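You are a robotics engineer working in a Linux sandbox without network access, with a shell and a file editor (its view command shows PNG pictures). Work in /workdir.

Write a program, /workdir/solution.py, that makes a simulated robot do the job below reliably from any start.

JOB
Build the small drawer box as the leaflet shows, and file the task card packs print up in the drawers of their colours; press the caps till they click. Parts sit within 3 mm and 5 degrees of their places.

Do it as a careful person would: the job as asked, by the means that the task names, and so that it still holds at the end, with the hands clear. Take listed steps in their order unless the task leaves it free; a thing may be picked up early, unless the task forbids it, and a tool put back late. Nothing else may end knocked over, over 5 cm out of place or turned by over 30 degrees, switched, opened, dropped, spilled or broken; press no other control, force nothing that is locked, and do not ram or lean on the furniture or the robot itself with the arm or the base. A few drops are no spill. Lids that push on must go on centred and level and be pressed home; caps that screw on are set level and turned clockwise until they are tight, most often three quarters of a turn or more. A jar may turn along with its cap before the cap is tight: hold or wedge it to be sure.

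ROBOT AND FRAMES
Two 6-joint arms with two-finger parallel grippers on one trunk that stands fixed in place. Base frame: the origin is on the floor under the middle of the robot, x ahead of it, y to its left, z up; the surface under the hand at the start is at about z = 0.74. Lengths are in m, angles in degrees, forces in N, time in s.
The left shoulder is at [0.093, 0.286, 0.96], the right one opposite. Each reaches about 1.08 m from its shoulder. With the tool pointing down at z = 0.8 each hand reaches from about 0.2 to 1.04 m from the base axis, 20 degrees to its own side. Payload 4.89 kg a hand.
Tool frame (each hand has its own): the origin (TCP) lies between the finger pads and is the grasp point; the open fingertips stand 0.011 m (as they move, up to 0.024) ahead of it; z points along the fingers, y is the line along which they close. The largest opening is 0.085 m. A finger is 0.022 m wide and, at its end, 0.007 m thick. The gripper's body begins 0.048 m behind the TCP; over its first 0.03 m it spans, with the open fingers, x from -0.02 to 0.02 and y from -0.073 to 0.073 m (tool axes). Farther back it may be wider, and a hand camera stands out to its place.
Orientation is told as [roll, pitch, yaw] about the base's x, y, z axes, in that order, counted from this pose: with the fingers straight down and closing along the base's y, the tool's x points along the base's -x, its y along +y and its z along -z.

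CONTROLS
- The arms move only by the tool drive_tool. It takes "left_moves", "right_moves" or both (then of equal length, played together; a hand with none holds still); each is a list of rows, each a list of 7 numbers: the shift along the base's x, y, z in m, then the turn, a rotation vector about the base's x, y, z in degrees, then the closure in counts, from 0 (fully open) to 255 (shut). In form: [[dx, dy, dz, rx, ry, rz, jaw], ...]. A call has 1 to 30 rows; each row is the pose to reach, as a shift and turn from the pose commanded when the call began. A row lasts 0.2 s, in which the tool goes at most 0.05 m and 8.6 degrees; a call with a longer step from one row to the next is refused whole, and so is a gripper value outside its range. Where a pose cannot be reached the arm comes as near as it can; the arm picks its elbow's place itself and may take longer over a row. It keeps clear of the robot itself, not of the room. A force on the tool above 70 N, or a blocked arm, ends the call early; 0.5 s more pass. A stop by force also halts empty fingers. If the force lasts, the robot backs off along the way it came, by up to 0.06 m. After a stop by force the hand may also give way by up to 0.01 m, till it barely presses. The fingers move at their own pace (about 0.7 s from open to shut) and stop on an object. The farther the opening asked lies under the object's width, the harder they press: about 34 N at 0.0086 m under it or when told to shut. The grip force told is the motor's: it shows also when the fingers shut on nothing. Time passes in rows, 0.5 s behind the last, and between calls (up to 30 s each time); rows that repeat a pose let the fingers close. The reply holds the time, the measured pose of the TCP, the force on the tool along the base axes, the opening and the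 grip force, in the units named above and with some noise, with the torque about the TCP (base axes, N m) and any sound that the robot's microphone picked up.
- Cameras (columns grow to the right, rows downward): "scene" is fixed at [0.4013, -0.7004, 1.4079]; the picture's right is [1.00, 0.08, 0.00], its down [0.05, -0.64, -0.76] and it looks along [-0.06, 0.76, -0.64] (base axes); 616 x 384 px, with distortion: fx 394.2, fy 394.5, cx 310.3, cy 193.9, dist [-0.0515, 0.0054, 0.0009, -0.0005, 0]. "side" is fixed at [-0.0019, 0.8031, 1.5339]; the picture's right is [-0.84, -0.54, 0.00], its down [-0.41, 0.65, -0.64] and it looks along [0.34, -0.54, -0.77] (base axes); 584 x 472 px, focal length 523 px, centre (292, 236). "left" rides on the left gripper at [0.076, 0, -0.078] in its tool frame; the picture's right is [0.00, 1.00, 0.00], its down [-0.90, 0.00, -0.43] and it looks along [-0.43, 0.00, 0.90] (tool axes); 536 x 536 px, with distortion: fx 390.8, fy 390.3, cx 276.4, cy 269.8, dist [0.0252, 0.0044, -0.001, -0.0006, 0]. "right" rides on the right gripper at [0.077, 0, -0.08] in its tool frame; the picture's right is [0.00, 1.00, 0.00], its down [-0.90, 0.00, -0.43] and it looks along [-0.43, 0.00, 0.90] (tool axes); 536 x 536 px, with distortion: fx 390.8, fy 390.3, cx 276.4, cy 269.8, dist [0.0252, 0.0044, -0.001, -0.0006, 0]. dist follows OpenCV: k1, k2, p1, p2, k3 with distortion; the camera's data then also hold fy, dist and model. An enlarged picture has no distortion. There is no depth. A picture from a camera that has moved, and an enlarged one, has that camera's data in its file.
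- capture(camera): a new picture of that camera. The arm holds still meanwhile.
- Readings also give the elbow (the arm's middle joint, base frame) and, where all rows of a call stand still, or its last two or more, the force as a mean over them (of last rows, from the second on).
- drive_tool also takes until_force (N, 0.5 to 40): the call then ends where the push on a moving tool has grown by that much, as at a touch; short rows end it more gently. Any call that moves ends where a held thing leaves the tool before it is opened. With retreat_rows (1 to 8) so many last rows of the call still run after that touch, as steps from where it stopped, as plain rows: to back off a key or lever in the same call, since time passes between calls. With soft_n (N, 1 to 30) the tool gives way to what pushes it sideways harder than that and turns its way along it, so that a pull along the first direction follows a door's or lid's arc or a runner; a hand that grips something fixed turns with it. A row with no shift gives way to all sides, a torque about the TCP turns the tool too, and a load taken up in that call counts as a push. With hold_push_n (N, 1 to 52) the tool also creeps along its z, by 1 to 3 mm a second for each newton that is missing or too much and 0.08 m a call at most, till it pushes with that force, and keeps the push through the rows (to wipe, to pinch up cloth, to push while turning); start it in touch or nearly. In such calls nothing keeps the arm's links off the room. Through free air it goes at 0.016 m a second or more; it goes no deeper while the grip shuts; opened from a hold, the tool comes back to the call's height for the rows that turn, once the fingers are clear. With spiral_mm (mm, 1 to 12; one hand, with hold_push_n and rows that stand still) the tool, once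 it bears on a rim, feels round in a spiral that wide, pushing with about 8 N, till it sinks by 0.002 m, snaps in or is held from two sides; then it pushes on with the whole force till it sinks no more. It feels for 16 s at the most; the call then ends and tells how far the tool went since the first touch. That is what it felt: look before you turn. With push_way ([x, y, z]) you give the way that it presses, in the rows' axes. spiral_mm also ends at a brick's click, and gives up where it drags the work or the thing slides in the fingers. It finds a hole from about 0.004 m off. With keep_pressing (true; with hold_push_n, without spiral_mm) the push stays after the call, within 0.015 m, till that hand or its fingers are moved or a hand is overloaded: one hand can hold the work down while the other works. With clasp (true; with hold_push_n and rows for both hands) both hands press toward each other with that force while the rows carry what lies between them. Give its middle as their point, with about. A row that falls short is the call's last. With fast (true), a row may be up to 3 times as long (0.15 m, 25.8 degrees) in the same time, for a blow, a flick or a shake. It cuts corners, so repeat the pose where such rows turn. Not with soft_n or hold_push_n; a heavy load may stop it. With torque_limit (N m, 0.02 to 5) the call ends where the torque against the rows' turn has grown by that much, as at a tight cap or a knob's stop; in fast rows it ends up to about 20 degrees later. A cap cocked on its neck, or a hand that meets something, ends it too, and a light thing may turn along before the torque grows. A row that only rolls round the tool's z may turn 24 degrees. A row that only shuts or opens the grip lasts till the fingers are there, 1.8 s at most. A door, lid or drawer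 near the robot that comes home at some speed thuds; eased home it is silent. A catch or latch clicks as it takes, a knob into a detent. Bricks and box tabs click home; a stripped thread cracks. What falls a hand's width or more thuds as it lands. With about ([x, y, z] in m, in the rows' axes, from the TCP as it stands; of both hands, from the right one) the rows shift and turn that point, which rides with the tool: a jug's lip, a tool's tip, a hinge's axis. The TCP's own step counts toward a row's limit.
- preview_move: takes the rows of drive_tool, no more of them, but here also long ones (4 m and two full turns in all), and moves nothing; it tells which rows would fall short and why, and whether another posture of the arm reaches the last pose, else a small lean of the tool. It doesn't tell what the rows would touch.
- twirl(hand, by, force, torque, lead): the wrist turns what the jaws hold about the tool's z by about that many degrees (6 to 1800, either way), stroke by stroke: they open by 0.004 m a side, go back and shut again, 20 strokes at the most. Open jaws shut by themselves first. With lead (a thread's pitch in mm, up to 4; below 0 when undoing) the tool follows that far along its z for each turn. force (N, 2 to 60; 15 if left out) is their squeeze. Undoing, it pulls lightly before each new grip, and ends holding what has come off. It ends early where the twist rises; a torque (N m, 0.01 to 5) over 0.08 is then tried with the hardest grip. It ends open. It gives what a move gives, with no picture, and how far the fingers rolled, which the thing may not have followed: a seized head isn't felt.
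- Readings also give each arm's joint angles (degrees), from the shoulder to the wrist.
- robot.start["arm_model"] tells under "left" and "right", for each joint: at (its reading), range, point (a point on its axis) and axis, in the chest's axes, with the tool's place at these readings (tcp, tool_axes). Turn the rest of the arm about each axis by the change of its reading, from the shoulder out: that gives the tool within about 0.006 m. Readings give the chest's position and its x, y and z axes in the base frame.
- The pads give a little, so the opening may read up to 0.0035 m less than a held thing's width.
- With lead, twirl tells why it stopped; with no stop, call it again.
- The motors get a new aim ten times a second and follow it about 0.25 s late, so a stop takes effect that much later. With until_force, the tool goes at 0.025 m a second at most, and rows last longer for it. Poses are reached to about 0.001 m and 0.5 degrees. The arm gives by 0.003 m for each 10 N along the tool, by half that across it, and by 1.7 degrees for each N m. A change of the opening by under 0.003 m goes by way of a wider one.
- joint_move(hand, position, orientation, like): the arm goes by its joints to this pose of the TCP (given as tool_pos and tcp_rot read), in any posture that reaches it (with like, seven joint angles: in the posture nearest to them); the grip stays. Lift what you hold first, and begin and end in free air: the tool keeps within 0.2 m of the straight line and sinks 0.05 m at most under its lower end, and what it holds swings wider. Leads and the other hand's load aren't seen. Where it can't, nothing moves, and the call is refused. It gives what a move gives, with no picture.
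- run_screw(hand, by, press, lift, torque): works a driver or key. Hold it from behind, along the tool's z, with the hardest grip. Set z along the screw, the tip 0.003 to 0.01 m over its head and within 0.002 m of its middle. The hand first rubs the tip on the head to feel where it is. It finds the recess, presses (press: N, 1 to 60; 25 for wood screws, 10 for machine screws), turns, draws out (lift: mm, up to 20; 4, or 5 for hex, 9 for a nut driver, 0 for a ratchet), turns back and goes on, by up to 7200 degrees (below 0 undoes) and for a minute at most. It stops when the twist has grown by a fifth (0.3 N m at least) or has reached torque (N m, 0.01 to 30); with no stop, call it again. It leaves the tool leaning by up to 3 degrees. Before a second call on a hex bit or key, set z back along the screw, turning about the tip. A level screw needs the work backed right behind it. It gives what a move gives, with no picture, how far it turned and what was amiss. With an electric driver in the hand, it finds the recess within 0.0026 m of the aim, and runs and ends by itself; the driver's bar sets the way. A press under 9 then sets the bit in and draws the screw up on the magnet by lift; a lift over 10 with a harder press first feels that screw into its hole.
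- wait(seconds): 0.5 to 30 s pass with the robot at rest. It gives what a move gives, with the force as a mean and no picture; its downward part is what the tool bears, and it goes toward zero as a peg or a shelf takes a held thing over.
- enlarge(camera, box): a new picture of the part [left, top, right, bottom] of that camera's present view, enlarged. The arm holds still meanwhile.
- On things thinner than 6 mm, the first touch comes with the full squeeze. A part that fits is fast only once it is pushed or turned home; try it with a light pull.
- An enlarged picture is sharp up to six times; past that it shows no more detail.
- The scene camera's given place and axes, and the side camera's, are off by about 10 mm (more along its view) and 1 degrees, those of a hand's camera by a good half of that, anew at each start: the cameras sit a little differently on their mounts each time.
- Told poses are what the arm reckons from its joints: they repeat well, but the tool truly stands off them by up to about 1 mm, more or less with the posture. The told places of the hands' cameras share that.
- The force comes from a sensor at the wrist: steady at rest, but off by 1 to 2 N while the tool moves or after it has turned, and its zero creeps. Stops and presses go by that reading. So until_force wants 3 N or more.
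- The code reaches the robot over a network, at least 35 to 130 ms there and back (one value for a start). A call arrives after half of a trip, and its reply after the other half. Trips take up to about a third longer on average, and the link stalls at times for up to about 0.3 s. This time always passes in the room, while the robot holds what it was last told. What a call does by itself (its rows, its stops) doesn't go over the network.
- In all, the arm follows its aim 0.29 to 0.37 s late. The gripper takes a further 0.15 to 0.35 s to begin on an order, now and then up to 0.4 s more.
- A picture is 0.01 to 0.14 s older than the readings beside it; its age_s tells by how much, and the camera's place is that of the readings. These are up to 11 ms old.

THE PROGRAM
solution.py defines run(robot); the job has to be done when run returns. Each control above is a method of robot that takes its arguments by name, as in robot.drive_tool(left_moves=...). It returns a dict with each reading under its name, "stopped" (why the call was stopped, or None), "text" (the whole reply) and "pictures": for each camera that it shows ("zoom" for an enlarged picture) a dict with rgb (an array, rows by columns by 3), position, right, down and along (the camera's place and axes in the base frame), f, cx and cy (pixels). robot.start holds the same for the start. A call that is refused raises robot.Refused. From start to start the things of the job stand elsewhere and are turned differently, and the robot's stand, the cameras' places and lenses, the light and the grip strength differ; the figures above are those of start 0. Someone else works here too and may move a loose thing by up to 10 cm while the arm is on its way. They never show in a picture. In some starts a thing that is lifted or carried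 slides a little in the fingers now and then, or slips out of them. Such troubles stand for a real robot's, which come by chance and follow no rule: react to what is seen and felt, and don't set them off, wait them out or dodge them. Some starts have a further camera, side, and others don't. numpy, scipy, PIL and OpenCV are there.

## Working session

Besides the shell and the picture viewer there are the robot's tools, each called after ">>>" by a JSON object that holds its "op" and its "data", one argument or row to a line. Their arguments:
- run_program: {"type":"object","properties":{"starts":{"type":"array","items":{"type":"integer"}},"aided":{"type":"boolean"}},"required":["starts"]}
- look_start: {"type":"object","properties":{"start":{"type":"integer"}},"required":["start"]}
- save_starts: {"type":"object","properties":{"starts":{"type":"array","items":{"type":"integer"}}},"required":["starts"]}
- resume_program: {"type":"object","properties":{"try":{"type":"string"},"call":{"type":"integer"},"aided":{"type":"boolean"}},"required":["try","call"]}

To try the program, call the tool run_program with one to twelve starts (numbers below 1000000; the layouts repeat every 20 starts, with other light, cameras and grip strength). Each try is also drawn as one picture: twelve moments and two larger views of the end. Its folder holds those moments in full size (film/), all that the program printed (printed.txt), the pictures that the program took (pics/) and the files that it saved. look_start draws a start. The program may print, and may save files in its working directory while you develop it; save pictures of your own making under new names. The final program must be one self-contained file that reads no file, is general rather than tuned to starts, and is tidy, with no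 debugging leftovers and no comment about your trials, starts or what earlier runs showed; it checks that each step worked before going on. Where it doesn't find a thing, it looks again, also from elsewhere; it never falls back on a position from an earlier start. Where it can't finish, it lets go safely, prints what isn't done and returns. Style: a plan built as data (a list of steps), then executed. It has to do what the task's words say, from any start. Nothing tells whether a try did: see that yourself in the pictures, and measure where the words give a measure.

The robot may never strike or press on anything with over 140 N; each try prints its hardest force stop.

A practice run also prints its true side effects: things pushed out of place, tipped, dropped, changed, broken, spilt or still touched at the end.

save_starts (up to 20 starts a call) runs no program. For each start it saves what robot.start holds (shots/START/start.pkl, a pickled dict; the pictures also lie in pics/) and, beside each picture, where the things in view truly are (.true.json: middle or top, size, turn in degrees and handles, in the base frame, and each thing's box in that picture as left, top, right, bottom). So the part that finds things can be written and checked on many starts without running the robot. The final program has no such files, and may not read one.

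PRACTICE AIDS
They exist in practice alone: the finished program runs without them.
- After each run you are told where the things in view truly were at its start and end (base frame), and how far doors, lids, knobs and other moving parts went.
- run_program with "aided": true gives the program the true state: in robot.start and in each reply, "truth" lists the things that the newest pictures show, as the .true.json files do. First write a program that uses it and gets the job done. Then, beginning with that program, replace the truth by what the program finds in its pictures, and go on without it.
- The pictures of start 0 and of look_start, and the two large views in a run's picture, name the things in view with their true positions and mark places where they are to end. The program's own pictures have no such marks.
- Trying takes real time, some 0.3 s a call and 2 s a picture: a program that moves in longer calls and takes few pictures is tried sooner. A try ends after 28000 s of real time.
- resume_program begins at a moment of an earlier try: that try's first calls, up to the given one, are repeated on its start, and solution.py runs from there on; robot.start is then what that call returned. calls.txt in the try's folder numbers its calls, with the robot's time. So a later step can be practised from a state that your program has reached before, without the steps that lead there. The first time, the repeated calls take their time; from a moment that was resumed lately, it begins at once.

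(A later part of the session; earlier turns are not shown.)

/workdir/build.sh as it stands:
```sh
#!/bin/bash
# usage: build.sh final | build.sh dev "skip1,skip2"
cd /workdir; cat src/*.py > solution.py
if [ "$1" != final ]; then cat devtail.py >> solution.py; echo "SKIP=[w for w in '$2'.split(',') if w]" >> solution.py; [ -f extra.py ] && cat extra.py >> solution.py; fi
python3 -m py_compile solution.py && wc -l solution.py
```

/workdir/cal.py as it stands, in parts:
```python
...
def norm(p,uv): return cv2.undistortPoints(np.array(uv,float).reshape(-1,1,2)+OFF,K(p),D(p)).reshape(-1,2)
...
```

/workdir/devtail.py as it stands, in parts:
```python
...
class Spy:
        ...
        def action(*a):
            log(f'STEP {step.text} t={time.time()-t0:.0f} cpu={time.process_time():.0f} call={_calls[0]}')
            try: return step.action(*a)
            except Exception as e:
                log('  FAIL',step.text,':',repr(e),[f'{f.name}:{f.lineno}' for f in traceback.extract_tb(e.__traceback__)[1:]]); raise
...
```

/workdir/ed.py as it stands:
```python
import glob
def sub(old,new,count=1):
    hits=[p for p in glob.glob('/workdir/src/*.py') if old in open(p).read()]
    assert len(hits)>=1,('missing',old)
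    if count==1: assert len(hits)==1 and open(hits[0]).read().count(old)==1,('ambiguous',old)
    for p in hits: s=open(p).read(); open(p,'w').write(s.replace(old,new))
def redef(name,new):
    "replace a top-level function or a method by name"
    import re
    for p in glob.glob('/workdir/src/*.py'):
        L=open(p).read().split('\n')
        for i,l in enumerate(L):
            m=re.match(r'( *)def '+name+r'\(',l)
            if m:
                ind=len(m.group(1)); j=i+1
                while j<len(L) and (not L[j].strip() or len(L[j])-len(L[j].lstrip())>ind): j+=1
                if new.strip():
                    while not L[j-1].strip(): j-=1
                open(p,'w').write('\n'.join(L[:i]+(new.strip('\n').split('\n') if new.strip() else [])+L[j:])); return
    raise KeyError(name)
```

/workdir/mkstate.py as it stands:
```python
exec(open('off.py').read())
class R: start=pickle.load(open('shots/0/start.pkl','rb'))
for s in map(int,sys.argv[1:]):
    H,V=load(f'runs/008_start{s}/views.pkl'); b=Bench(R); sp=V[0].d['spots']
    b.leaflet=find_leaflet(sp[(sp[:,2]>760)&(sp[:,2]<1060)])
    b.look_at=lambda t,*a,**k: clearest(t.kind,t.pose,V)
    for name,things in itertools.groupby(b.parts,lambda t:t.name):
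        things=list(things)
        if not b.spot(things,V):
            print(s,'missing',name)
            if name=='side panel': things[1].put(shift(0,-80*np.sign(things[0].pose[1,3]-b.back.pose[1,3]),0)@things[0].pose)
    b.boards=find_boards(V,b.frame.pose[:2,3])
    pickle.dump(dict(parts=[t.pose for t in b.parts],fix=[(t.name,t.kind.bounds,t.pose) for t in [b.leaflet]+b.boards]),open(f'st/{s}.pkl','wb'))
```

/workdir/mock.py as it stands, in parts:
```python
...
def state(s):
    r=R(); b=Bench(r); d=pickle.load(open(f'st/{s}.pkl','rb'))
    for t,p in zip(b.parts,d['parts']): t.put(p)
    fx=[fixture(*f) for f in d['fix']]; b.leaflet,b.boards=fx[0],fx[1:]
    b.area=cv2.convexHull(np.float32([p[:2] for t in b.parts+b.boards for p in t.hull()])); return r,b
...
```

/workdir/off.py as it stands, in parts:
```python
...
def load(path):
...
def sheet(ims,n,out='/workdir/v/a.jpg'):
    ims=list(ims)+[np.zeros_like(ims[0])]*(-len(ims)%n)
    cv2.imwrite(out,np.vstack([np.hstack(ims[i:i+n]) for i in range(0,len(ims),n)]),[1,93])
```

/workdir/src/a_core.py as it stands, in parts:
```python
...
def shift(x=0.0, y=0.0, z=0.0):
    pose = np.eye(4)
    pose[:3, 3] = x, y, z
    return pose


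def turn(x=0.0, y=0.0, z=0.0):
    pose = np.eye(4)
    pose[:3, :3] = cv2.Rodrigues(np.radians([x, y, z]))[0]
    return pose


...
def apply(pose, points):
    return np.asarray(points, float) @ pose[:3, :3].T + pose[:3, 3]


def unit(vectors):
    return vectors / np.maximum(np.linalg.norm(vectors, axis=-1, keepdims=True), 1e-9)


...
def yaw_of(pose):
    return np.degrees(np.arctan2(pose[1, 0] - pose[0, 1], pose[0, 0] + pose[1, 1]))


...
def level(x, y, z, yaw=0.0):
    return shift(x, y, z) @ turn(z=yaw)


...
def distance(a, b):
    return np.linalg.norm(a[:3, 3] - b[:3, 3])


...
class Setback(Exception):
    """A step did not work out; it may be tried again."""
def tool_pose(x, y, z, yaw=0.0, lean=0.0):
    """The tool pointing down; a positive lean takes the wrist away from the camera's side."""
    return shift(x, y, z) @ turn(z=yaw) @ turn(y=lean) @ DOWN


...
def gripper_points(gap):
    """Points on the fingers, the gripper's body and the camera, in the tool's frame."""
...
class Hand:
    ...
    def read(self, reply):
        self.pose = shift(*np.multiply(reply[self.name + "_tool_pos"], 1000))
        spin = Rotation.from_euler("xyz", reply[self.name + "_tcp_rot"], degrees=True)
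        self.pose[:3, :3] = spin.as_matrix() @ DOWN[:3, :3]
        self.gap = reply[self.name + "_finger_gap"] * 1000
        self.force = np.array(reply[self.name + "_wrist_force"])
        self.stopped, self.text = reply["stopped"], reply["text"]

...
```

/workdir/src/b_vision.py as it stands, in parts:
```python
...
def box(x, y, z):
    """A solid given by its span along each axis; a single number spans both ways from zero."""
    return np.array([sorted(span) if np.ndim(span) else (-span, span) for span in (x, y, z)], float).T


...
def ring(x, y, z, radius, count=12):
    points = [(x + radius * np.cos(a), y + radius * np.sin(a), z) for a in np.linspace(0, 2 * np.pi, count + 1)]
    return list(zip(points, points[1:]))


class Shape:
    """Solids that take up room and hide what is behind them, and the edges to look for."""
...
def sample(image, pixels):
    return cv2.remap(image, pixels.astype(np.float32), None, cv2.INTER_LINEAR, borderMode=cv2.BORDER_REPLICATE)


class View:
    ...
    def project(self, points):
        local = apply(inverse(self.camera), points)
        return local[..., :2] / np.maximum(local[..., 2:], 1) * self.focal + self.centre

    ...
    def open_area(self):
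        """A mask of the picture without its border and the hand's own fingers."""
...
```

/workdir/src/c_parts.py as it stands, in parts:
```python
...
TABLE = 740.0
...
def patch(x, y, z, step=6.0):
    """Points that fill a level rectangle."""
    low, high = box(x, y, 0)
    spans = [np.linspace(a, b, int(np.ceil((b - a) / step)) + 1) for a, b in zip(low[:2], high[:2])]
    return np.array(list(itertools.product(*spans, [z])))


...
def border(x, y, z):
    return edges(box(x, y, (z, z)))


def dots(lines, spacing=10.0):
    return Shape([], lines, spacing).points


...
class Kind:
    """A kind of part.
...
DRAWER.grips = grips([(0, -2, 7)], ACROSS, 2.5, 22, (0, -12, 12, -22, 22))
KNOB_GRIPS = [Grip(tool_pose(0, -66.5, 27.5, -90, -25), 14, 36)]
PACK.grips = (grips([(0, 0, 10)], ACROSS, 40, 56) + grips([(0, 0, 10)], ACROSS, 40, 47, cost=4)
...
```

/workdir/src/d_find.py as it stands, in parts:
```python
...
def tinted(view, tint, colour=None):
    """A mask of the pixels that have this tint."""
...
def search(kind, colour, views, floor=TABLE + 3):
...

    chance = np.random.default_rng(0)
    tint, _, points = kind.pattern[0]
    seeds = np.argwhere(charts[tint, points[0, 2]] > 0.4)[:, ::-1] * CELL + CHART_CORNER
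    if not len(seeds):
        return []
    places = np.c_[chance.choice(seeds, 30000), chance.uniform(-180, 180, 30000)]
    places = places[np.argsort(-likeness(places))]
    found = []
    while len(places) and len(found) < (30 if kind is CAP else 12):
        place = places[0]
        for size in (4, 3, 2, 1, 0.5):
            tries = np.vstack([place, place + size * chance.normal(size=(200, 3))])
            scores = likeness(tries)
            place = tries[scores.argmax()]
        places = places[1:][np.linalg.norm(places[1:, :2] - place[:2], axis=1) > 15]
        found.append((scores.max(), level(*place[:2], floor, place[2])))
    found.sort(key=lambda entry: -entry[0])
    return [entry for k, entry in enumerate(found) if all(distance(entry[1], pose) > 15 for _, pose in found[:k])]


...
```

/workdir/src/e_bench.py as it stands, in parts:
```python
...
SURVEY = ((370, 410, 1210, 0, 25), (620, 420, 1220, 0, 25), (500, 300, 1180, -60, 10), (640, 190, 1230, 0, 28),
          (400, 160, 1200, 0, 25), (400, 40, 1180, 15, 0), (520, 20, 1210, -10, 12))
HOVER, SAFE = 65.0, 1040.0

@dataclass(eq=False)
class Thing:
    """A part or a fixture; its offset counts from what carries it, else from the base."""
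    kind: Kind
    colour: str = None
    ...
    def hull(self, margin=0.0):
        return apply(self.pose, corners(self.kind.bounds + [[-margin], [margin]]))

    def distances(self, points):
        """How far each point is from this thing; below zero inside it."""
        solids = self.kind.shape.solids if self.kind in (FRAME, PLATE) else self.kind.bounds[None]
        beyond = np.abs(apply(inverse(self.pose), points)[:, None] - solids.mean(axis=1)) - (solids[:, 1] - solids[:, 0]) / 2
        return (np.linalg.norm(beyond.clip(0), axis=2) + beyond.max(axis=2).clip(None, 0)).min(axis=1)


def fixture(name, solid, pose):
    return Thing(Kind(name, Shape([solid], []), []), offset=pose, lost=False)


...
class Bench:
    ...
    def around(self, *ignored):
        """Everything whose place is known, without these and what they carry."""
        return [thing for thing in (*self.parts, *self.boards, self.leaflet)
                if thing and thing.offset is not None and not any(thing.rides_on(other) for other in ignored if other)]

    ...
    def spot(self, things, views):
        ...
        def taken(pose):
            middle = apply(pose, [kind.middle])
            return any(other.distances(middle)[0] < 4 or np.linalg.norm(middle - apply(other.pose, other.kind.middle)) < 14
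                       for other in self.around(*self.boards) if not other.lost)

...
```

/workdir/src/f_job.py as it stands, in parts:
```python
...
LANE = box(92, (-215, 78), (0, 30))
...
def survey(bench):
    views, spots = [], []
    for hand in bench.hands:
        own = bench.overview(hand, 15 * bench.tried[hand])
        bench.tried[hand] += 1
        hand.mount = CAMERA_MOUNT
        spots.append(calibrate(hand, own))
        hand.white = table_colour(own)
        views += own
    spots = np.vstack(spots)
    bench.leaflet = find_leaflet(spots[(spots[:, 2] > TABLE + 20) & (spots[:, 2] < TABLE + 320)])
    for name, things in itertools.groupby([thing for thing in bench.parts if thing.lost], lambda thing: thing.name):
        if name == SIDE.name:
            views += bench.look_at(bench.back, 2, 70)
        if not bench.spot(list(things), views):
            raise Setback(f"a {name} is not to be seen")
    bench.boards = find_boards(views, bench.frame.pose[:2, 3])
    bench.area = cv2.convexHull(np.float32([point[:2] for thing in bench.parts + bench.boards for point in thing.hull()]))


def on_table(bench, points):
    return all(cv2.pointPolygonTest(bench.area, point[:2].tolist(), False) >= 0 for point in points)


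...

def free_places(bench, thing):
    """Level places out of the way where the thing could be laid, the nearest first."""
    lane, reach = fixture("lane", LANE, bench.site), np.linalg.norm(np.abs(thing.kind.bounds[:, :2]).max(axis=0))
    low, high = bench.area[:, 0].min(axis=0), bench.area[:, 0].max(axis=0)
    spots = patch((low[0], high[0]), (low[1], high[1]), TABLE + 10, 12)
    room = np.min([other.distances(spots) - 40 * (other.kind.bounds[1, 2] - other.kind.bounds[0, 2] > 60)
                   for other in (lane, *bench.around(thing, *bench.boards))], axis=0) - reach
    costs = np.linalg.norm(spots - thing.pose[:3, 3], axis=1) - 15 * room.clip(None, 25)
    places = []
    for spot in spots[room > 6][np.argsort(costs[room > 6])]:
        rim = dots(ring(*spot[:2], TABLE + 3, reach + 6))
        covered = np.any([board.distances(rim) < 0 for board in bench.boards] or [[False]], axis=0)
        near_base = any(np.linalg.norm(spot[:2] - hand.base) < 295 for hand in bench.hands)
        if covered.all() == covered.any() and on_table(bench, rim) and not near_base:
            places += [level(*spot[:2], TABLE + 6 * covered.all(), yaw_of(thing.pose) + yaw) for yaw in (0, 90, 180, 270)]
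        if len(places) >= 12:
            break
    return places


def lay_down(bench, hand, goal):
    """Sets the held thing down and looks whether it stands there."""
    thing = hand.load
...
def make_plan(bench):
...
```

View /workdir/v/a.jpg

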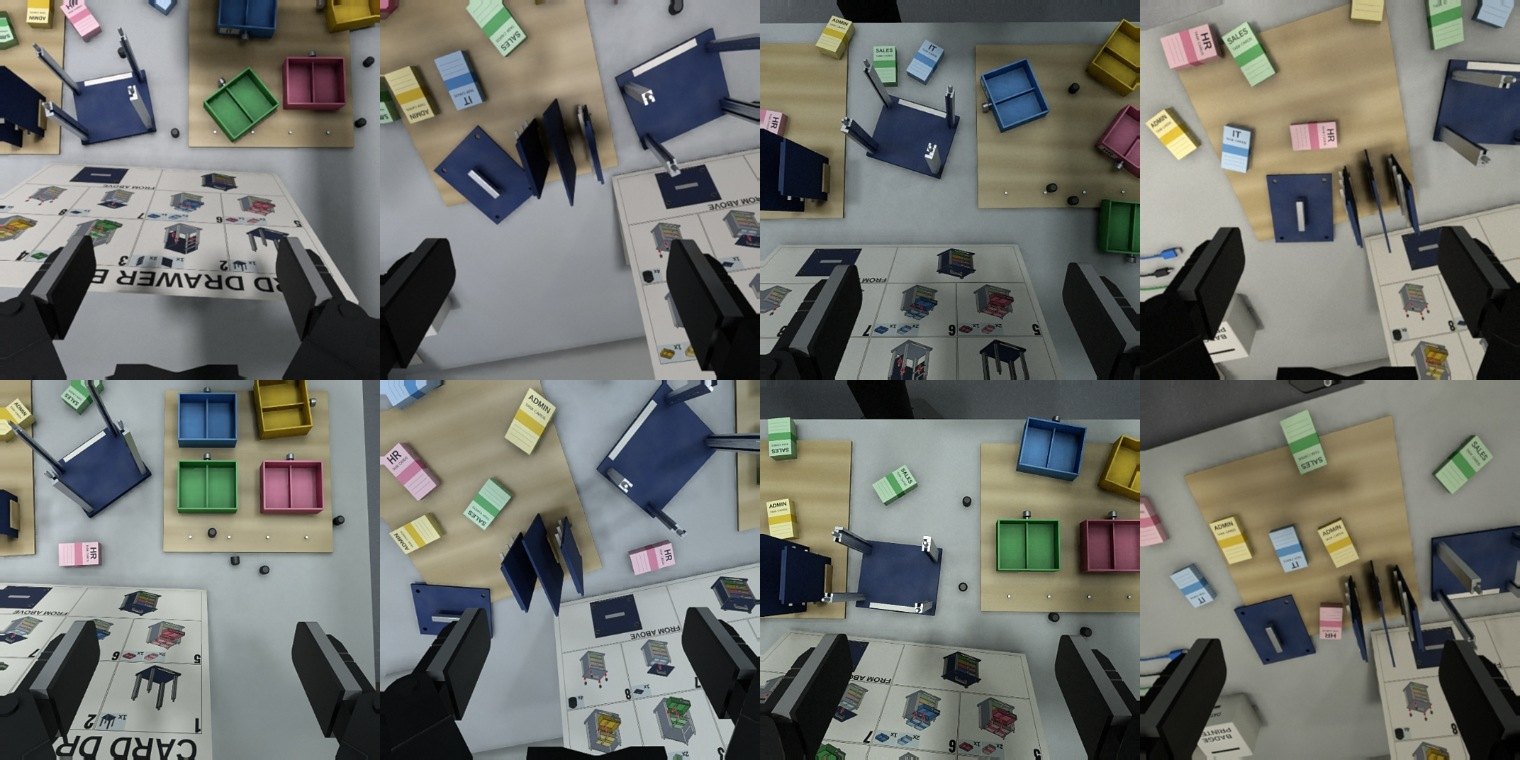

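```bash
cd /workdir; python3 - <<'E'
from ed import *
redef('find_leaflet','''
def find_leaflet(spots, views):
    """The leaflet on its stand: the widest steep plane that these spots lie in."""
    spots = spots[(np.abs(spots[:, 2] - TABLE - 180) < 145) & (np.abs(spots[:, 1] - 80) < 450)]
    sparse = spots[np.unique(np.round(spots / 20), axis=0, return_index=True)[1]]
    best = []
    for a, b, c in np.random.default_rng(0).choice(sparse, (3000, 3)) if len(sparse) else []:
        normal = unit(np.cross(b - a, c - a))
        near = sparse[np.abs((sparse - a) @ normal) < 4]
        if 0.3 < abs(normal[2]) < 0.7 and len(near) > len(best):
            best = near
    if len(best) < 10:
        raise Setback("the leaflet is not to be seen")
    normal = np.linalg.svd(best - best.mean(axis=0), full_matrices=False)[2][2]
    normal *= np.sign(normal[2])
    across = unit(np.cross([0, 0, 1], normal))
    pose = shift(*best.mean(axis=0))
    pose[:3, :3] = np.c_[across, np.cross(normal, across), normal]
    pose = pose @ shift(np.percentile((best - pose[:3, 3]) @ across, [3, 97]).mean(), (TABLE - pose[2, 3]) / pose[2, 1])
    return Thing(LEAFLET, offset=pose, lost=False)
''')
sub('''

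@dataclass(eq=False)
class Grip:''','''
LEAFLET = Kind("leaflet", Shape([box(220, (0, 330), (-260, 0))], border(220, (0, 330), 0), 6), [])


@dataclass(eq=False)
class Grip:''')
E
cat > m5.py <<'E'
exec(open('off.py').read())
ims=[]
for s in range(10):
    H,V=load(f'runs/008_start{s}/views.pkl'); sp=V[0].d['spots']
    try: L=find_leaflet(sp,V)
    except Setback: print(s,'none'); continue
    rk=[t for t in V[0].truth if 'back' in t['name']][0]['centre']
    print(s,L.pose[:3,3]-np.array(rk)*1000,L.pose[:3,2])
    if s in (0,1,2):
        g=np.dstack([*np.meshgrid(np.arange(-280,280),np.arange(400,-30,-1)),np.zeros((430,560))])
        ims+=[sample(V[k].rgb,V[k].project(apply(L.pose,g))).astype('u1')[:,:,::-1] for k in (5,11)]
sheet(ims[:4],2)
E
python3 m5.py
```

```text
0 [ 90.24 255.24 -70.  ] [-0.86  0.04  0.51]
1 [ 97.86 170.89 -70.  ] [-0.87  0.    0.5 ]
2 [114.33 126.63 -70.  ] [-0.87  0.02  0.49]
3 [114.15 242.5  -70.  ] [-0.87  0.01  0.5 ]
4 [ 98.69 191.41 -70.  ] [-0.87  0.    0.5 ]
5 [118.46 208.41 -70.  ] [-0.86  0.03  0.5 ]
6 [110.66 227.13 -70.  ] [-0.87 -0.01  0.49]
7 [101.23 296.77 -70.  ] [-0.87  0.02  0.5 ]
8 [111.01 244.54 -70.  ] [-0.86  0.08  0.5 ]
9 [ 82.55 250.42 -70.  ] [-0.86  0.    0.51]
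```

View /workdir/v/a.jpg

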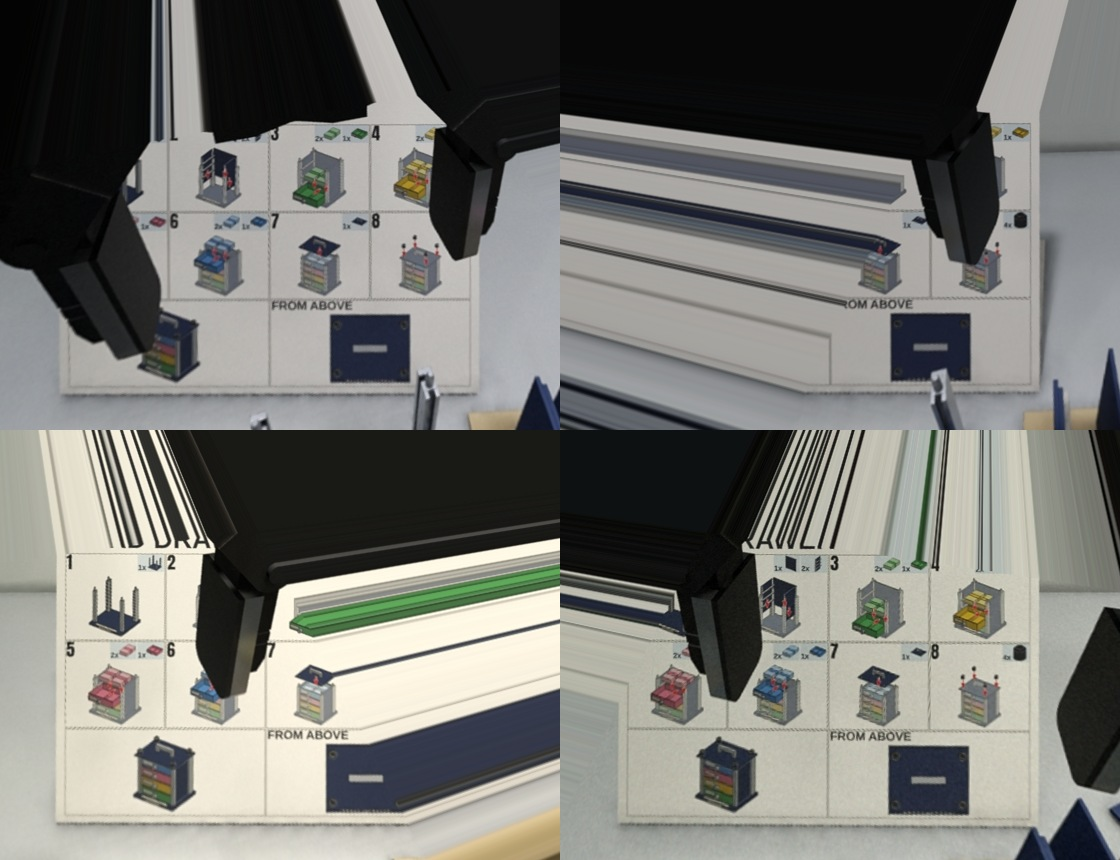

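```bash
cd /workdir; python3 - <<'E'
from ed import *
sub('''    pose = pose @ shift(np.percentile((best - pose[:3, 3]) @ across, [3, 97]).mean(), (TABLE - pose[2, 3]) / pose[2, 1])
    return Thing(LEAFLET, offset=pose, lost=False)
''','''    pose = pose @ shift(y=(TABLE - pose[2, 3]) / pose[2, 1])
    # The navy plan view in the bottom row tells where the sheet lies within its plane.
    offsets = np.arange(-180, 181, 4)
    points = np.array([apply(pose @ shift(x), LEAFLET_PLAN_VIEW) for x in offsets])
    navy = sum(sample(np.float32(tinted(view, "navy") * view.open_area()), view.project(points)) for view in views)
    return Thing(LEAFLET, offset=pose @ shift(offsets[navy.mean(axis=1).argmax()]), lost=False)
''')
sub('''Shape([box(220, (0, 330), (-260, 0))], border(220, (0, 330), 0), 6), [])''','''Shape([box(213, (0, 345), (-260, 0))], []), [])
LEAFLET_PLAN_VIEW = patch((61, 141), (22, 82), 0)''')
sub("(400, 40, 1180, 15, 0), (520, 20, 1210, -10, 12))","(360, 170, 1200, 0, -8), (400, 50, 1200, 0, -5))")
sub("find_leaflet(spots[(spots[:, 2] > TABLE + 20) & (spots[:, 2] < TABLE + 320)])","find_leaflet(np.vstack(spots), views)")
sub("    spots = np.vstack(spots)\n","")
E
sed -i 's/find_leaflet(sp\[.*$/find_leaflet(sp,V)/' mkstate.py; python3 m5.py | cut -c1-30 | tr '\n' ' '; python3 mkstate.py 0 1 2 3 4 & python3 mkstate.py 5 6 7 8 9; wait; sed -i 's/except Setback as e: print(s,.FAIL.,st.text,e)/except Exception as e: print(s,"FAIL",st.text,repr(e))/' mock.py; python3 mock.py 0 1 2 3 4 5 6 7 8 9 2>&1 | tail -n 40
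```

```text
0 [ 90.96 269.81 -70.  ] [-0.8 1 [ 97.9  179.88 -70.  ] [-0.8 2 [114.38 129.09 -70.  ] [-0.8 3 [113.69 175.34 -70.  ] [-0.8 4 [ 98.67 181.04 -70.  ] [-0.8 5 [117.31 176.15 -70.  ] [-0.8 6 [111.19 191.26 -70.  ] [-0.8 7 [100.6  269.72 -70.  ] [-0.8 8 [105.23 178.15 -70.  ] [-0.8 9 [ 82.5  240.18 -70.  ] [-0.8 5 missing frame
0 FAIL clear a place for the box Setback('no hand gets at the pink pack')
0 ['pink pack', 'blue pack', 'cap'] rows 0 cpu 1
1 FAIL slide in the blue drawer TypeError("'NoneType' object is not subscriptable")
1 ['yellow pack', 'blue pack'] rows 2122 cpu 6
2 FAIL slide in the blue drawer TypeError("'NoneType' object is not subscriptable")
2 ['green pack', 'yellow pack', 'cap'] rows 2258 cpu 7
3 FAIL slide in the blue drawer TypeError("'NoneType' object is not subscriptable")
3 ['green pack', 'blue pack'] rows 2255 cpu 6
4 FAIL slide in the blue drawer TypeError("'NoneType' object is not subscriptable")
4 ['pink drawer', 'blue pack'] rows 2058 cpu 6
Traceback (most recent call last):
  File "/workdir/mock.py", line 40, in <module>
    r,b=state(s); t0=time.time(); out=''
        ~~~~~^^^
  File "/workdir/mock.py", line 20, in state
    r=R(); b=Bench(r); d=pickle.load(open(f'st/{s}.pkl','rb'))
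                                     ~~~~^^^^^^^^^^^^^^^^^^^^
FileNotFoundError: [Errno 2] No such file or directory: 'st/5.pkl'Traceback (most recent call last):
  File "/workdir/mkstate.py", line 12, in <module>
    b.boards=find_boards(V,b.frame.pose[:2,3])
                           ~~~~~~~~~~~~^^^^^^
TypeError: 'NoneType' object is not subscriptable
```

View /workdir/v/a.jpg

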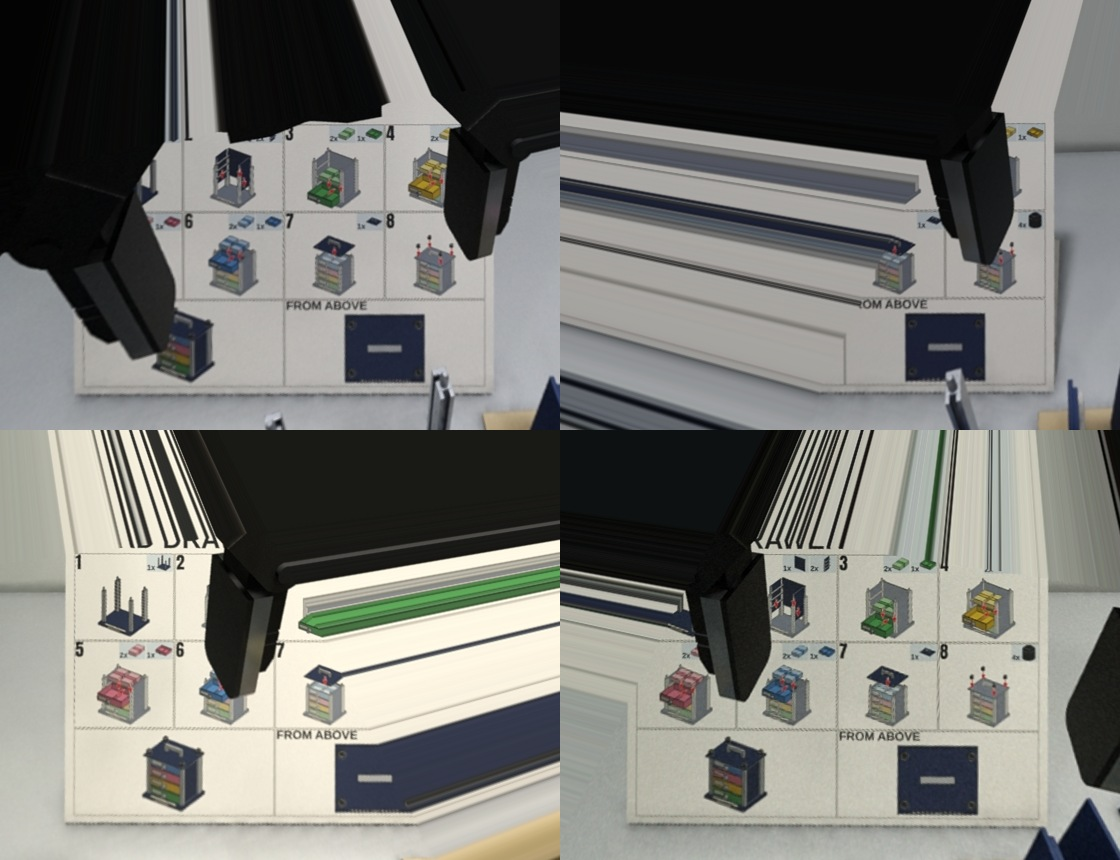

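```bash
cd /workdir; python3 - <<'E'
from ed import *
sub('''            middle = apply(pose, [kind.middle])
            return any(other.distances(middle)[0] < 4 or np.linalg.norm(middle - apply(other.pose, other.kind.middle)) < 14
''','''            points = apply(pose, [kind.middle, [0, 0, 5]])
            return any(other.distances(points).min() < 3 or np.linalg.norm(points[0] - apply(other.pose, other.kind.middle)) < 14
''')
sub("- place[:2], axis=1) > 15]","- place[:2], axis=1) > apart]")
sub("distance(entry[1], pose) > 15 for","distance(entry[1], pose) > apart for")
sub("    found = []\n    while len(places)","    found, apart = [], max(14, 0.4 * min(kind.bounds[1, :2] - kind.bounds[0, :2]))\n    while len(places)")
E
python3 mkstate.py 5 6 7 & python3 mkstate.py 8 9; wait; sed -i 's/print(s,"FAIL",st.text,repr(e))/print(s,"FAIL",st.text,repr(e),[vec(a.pose) for a in st.arguments if isinstance(a,Thing)],vec(b.frame.pose))/' mock.py;  python3 mock.py 0 1 2 3 4 5 6 7 8 9 2>&1 | tail -n 40
```

```text
8 missing side panel
0 FAIL clear a place for the box Setback('no hand gets at the pink pack') [] [464.43 110.44 740.05  -0.17   0.18 -78.57]
0 ['pink pack', 'blue pack', 'cap'] rows 0 cpu 1
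1 FAIL slide in the blue drawer TypeError("'NoneType' object is not subscriptable") [array([305.03,  -1.51, 740.  ,   0.  ,   0.  , -90.  ])] [437.03  -1.51 740.     0.     0.   -90.  ]
1 ['yellow pack', 'blue pack'] rows 2122 cpu 6
2 FAIL slide in the blue drawer TypeError("'NoneType' object is not subscriptable") [array([319.83,  78.51, 740.  ,   0.  ,   0.  , -90.  ])] [451.83  78.51 740.     0.     0.   -90.  ]
2 ['green pack', 'yellow pack', 'cap'] rows 2258 cpu 6
3 FAIL slide in the blue drawer TypeError("'NoneType' object is not subscriptable") [array([435.52, 174.83, 740.  ,   0.  ,   0.  , -90.  ])] [567.52 174.83 740.     0.     0.   -90.  ]
3 ['green pack', 'blue pack'] rows 2255 cpu 7
4 FAIL slide in the blue drawer TypeError("'NoneType' object is not subscriptable") [array([309.9 , 180.27, 740.  ,   0.  ,   0.  , -90.  ])] [441.9  180.27 740.     0.     0.   -90.  ]
4 ['pink drawer', 'blue pack'] rows 2058 cpu 5
5 FAIL slide in the blue drawer TypeError("'NoneType' object is not subscriptable") [array([345.58,  85.66, 740.  ,   0.  ,   0.  , -90.  ])] [477.58  85.66 740.     0.     0.   -90.  ]
5 ['green pack'] rows 2039 cpu 5
6 FAIL slide in the blue drawer TypeError("'NoneType' object is not subscriptable") [array([372.82, 143.9 , 740.  ,   0.  ,   0.  , -90.  ])] [504.82 143.9  740.     0.     0.   -90.  ]
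6 ['pink pack'] rows 2049 cpu 6
7 FAIL clear a place for the box Setback('no hand gets at the green drawer') [] [416.21 149.63 740.39  -0.24   0.43 -90.56]
7 ['green drawer', 'blue pack', 'cap'] rows 0 cpu 0
8 FAIL slide in the blue drawer TypeError("'NoneType' object is not subscriptable") [array([479.9 , 166.25, 740.  ,   0.  ,   0.  , -90.  ])] [611.9  166.25 740.     0.     0.   -90.  ]
8 ['green pack'] rows 1972 cpu 5
9 FAIL slide in the blue drawer TypeError("'NoneType' object is not subscriptable") [array([383.37,  15.41, 740.  ,   0.  ,   0.  , -90.  ])] [515.37  15.41 740.     0.     0.   -90.  ]
9 ['green pack', 'cap'] rows 2101 cpu 6
```

View /workdir/v/a.jpg

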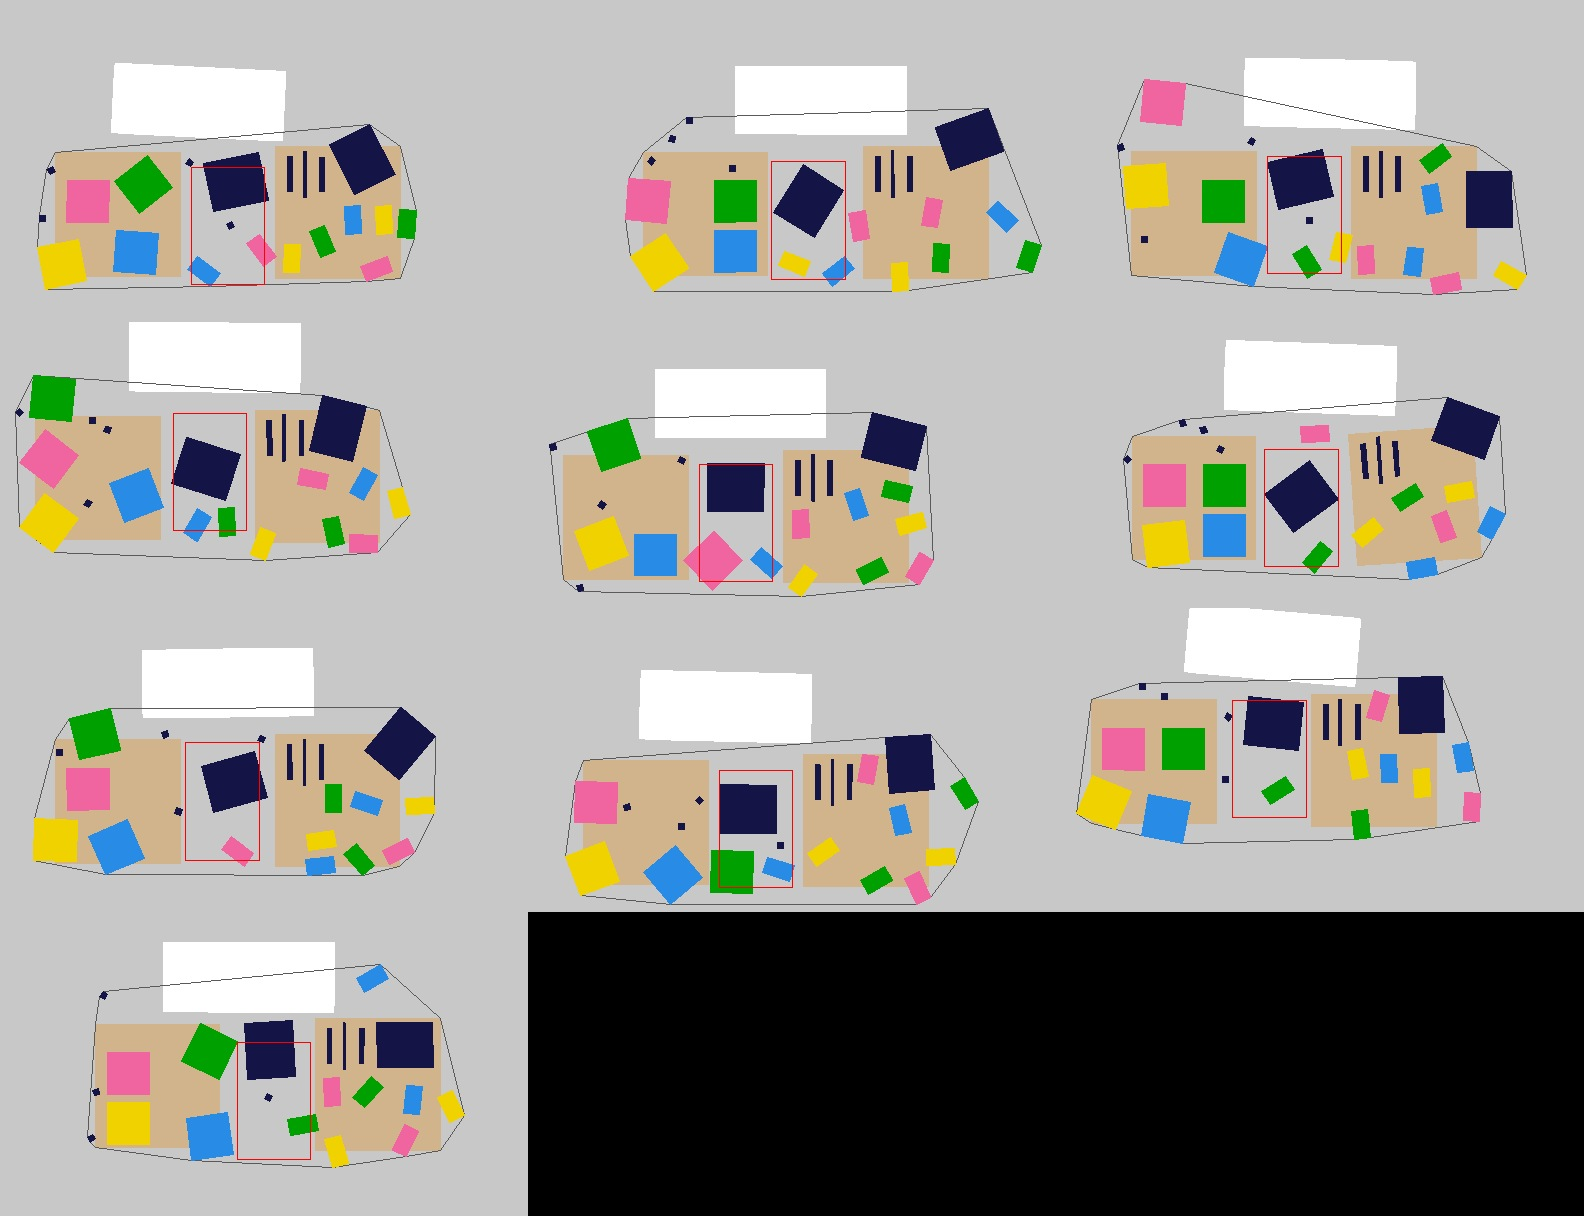

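```bash
cd /workdir; python3 - <<'E'
from ed import *
sub('''    bench.area = cv2.convexHull(np.float32([point[:2] for thing in bench.parts + bench.boards for point in thing.hull()]))
''','''    bench.area = table_area(bench)


def table_area(bench):
    """The part of the table that is sure to be there: all between the things, and back to the leaflet's stand."""
    points = [point[:2] for thing in bench.parts + bench.boards for point in thing.hull()]
    points += [(bench.leaflet.pose[0, 3] + 170, point[1]) for board in bench.boards for point in board.hull()]
    return cv2.convexHull(np.float32(points))
''')
redef('free_places','''
def free_places(bench, thing):
    """Places out of the way where the thing could be laid; roomy, flat and near ones first."""
    lane, reach = fixture("lane", LANE, bench.site), np.linalg.norm(thing.kind.bounds[1, :2])
    low, high = bench.area[:, 0].min(axis=0), bench.area[:, 0].max(axis=0)
    spots = patch((low[0], high[0]), (low[1], high[1]), TABLE + 10, 12)
    rooms = np.min([other.distances(spots) - 30 * (other.hull()[:, 2].max() > TABLE + 60)
                    for other in (lane, *bench.around(thing, *bench.boards))], axis=0) - reach
    options = []
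    for spot, room in zip(spots[rooms > 2], rooms[rooms > 2]):
        if on_table(bench, dots(ring(*spot, reach), 50)):
            rim = dots(ring(*spot[:2], TABLE + 3, max(reach, 40)), 20)
            on_board = np.any([board.distances(rim) < 0 for board in bench.boards] or [[False]], axis=0)
            cramped = min(np.linalg.norm(spot[:2] - hand.base) for hand in bench.hands) < 295
            cost = np.linalg.norm(spot - thing.pose[:3, 3]) / 15 - min(room, 25) + 25 * (on_board.any() != on_board.all()) + 25 * cramped
            options.append((cost, level(*spot[:2], TABLE + 6 * on_board.any(), yaw_of(thing.pose))))
    places = []
    for _, place in sorted(options, key=lambda option: option[0]):
        if len(places) < 3 and all(distance(place, other) > 20 for other in places):
            places.append(place)
    return [place @ turn(z=yaw) for place in places for yaw in (0, 90, 180, 270)]
''')
E
sed -i 's/b.area=cv2.convexHull.*; return/b.area=table_area(b); return/' mock.py; cat > m6.py <<'E'
__name__='x'; exec(open('mock.py').read())
r,b=state(1)
for st in make_plan(b)[1:]:
    try: st.action(b,*st.arguments)
    except Exception as e:
        print(traceback.format_exc()[-300:]); d=b.drawers['blue']; P=apply(d.pose@KNOB_GRIPS[0].pose,gripper_points(36))
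        print([(t.name,round(t.distances(P).min())) for t in b.around(d)]); break
E
python3 m6.py
```

```text
try: st.action(b,*st.arguments)
         ~~~~~~~~~^^^^^^^^^^^^^^^^^
  File "/workdir/src/f_job.py", line 221, in slide_drawer
    hand = bench.choose(drawer, [drawer.pose], KNOB_GRIPS)[0]
           ~~~~~~~~~~~~~~~~~~~~~~~~~~~~~~~~~~~~~~~~~~~~~~~^^^
TypeError: 'NoneType' object is not subscriptable

[('top plate', 359), ('frame', 33), ('back panel', 101), ('side panel', 29), ('side panel', 29), ('green drawer', 17), ('yellow drawer', 4), ('pink drawer', -4), ('green pack', 43), ('green pack', 43), ('yellow pack', 29), ('yellow pack', 29), ('pink pack', 21), ('pink pack', 21), ('cap', 359), ('cap', 368), ('cap', 205), ('cap', 390), ('board', 86), ('board', 61), ('leaflet', 219)]
```

```bash
cd /workdir; python3 - <<'E'
from ed import *
sub("tool_pose(0, -66.5, 27.5, -90, -25)","tool_pose(0, -68.3, 28.2, -90, 28)")
E
python3 mock.py 0 1 2 3 4 5 6 7 8 9 2>&1 | tail -n 40;  ./build.sh dev "yellow,pink,blue"
```

```text
0 FAIL set the top plate on the pins Setback('the top plate does not sit in its place') [] [424.43 130.44 740.     0.     0.   -90.  ]
0 ['pink pack', 'blue pack', 'cap'] rows 2527 cpu 9
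1 FAIL set the top plate on the pins Setback('the top plate does not sit in its place') [] [437.03  -1.51 740.     0.     0.   -90.  ]
1 ['yellow pack', 'blue pack'] rows 2445 cpu 7
2 FAIL set the top plate on the pins Setback('the top plate does not sit in its place') [] [451.83  78.51 740.     0.     0.   -90.  ]
2 ['green pack', 'yellow pack', 'cap'] rows 2597 cpu 10
3 FAIL set the top plate on the pins Setback('the top plate does not sit in its place') [] [567.52 174.83 740.     0.     0.   -90.  ]
3 ['green pack', 'blue pack'] rows 2592 cpu 7
4 FAIL set the top plate on the pins Setback('the top plate does not sit in its place') [] [441.9  180.27 740.     0.     0.   -90.  ]
4 ['pink drawer', 'blue pack'] rows 2283 cpu 6
5 FAIL set the top plate on the pins Setback('the top plate does not sit in its place') [] [477.58  85.66 740.     0.     0.   -90.  ]
5 ['green pack'] rows 2389 cpu 6
6 FAIL set the top plate on the pins Setback('the top plate does not sit in its place') [] [504.82 143.9  740.     0.     0.   -90.  ]
6 ['pink pack'] rows 2388 cpu 6
7 FAIL lay the yellow drawer before the box Setback('no hand gets at the yellow drawer') [array([265.67, 546.34, 747.19,   0.54,  -0.57,  20.39])] [436.21 129.63 740.     0.     0.   -90.  ]
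7 ['green drawer', 'blue pack', 'cap'] rows 1099 cpu 7
8 FAIL set the top plate on the pins Setback('the top plate does not sit in its place') [] [611.9  166.25 740.     0.     0.   -90.  ]
8 ['green pack'] rows 2323 cpu 6
9 FAIL set the top plate on the pins Setback('the top plate does not sit in its place') [] [515.37  15.41 740.     0.     0.   -90.  ]
9 ['green pack', 'cap'] rows 2449 cpu 7
1446 solution.py
```

>>> {"op": "run_program", "data": {
  "starts": [8],
  "aided": true
}}

```text
start 8: the program ran to its end; ended at 234 s after 130 calls; force stops 0; side effects: file back is still touched; picture: runs/014_start8/film.png
truly, at the start (base frame, m): drawer box frame middle [0.631, 0.156, 0.818], turned 84.0 degrees; side panel middle [0.635, 0.026, 0.81], turned -90.0 degrees; side panel middle [0.635, -0.054, 0.81], turned -90.0 degrees; back panel middle [0.635, -0.012, 0.81], turned -90.0 degrees; green card drawer middle [0.566, 0.38, 0.76], turned -90.0 degrees; green task card pack middle [0.379, -0.063, 0.755], turned -84.0 degrees; green task card pack middle [0.463, 0.145, 0.749], turned 32.0 degrees; yellow card drawer middle [0.433, 0.579, 0.76], turned -113.0 degrees; yellow task card pack middle [0.483, -0.215, 0.755], turned 92.0 degrees; yellow task card pack middle [0.531, -0.054, 0.755], turned 100.0 degrees; pink card drawer middle [0.566, 0.53, 0.76], turned -90.0 degrees; pink task card pack middle [0.423, -0.341, 0.749], turned 87.0 degrees; pink task card pack middle [0.675, -0.106, 0.755], turned -107.0 degrees; blue card drawer middle [0.393, 0.426, 0.76], turned -101.0 degrees; blue task card pack middle [0.547, -0.319, 0.749], turned -81.0 degrees; blue task card pack middle [0.52, -0.133, 0.755], turned -88.0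 degrees
truly, at the end (base frame, m): drawer box frame middle [0.611, 0.166, 0.818], turned -90.0 degrees; side panel middle [0.635, 0.026, 0.81], turned -90.0 degrees; side panel middle [0.635, -0.054, 0.81], turned -90.0 degrees; back panel middle [0.658, 0.164, 0.948], turned 0.0 degrees; green card drawer middle [0.566, 0.38, 0.76], turned -90.0 degrees; green task card pack middle [0.379, -0.063, 0.755], turned -84.0 degrees; green task card pack middle [0.426, 0.019, 0.755], turned 33.0 degrees; yellow card drawer middle [0.433, 0.579, 0.76], turned -113.0 degrees; yellow task card pack middle [0.483, -0.215, 0.755], turned 92.0 degrees; yellow task card pack middle [0.531, -0.054, 0.755], turned 100.0 degrees; pink card drawer middle [0.566, 0.53, 0.76], turned -90.0 degrees; pink task card pack middle [0.423, -0.341, 0.749], turned 87.0 degrees; pink task card pack middle [0.675, -0.106, 0.755], turned -107.0 degrees; blue card drawer middle [0.393, 0.426, 0.76], turned -101.0 degrees; blue task card pack middle [0.547, -0.319, 0.749], turned -81.0 degrees; blue task card pack middle [0.52, -0.133, 0.755], turned -88.0 degrees

    ~~~~~~~~~~~^^^^^^^^^^^^^^^^^^^^^^^^
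  File "solution.py", line 1436, in action
    try: return step.action(*a)
                ~~~~~~~~~~~^^^^
  File "solution.py", line 1257, in fit_panel
    goal = goal @ feel_in(hand, raised(goal, POST_TOP - 10), 5, offsets if panel.kind is SIDE else [o[::-1] for o in offsets])
                  ~~~~~~~^^^^^^^^^^^^^^^^^^^^^^^^^^^^^^^^^^^^^^^^^^^^^^^^^^^^^^^^^^^^^^^^^^^^^^^^^^^^^^^^^^^^^^^^^^^^^^^^^^^^^
  File "solution.py", line 1248, in feel_in
    raise Setback(f"the {hand.load.name} does not go in")
<run_path>.Setback: the back panel does not go in
```

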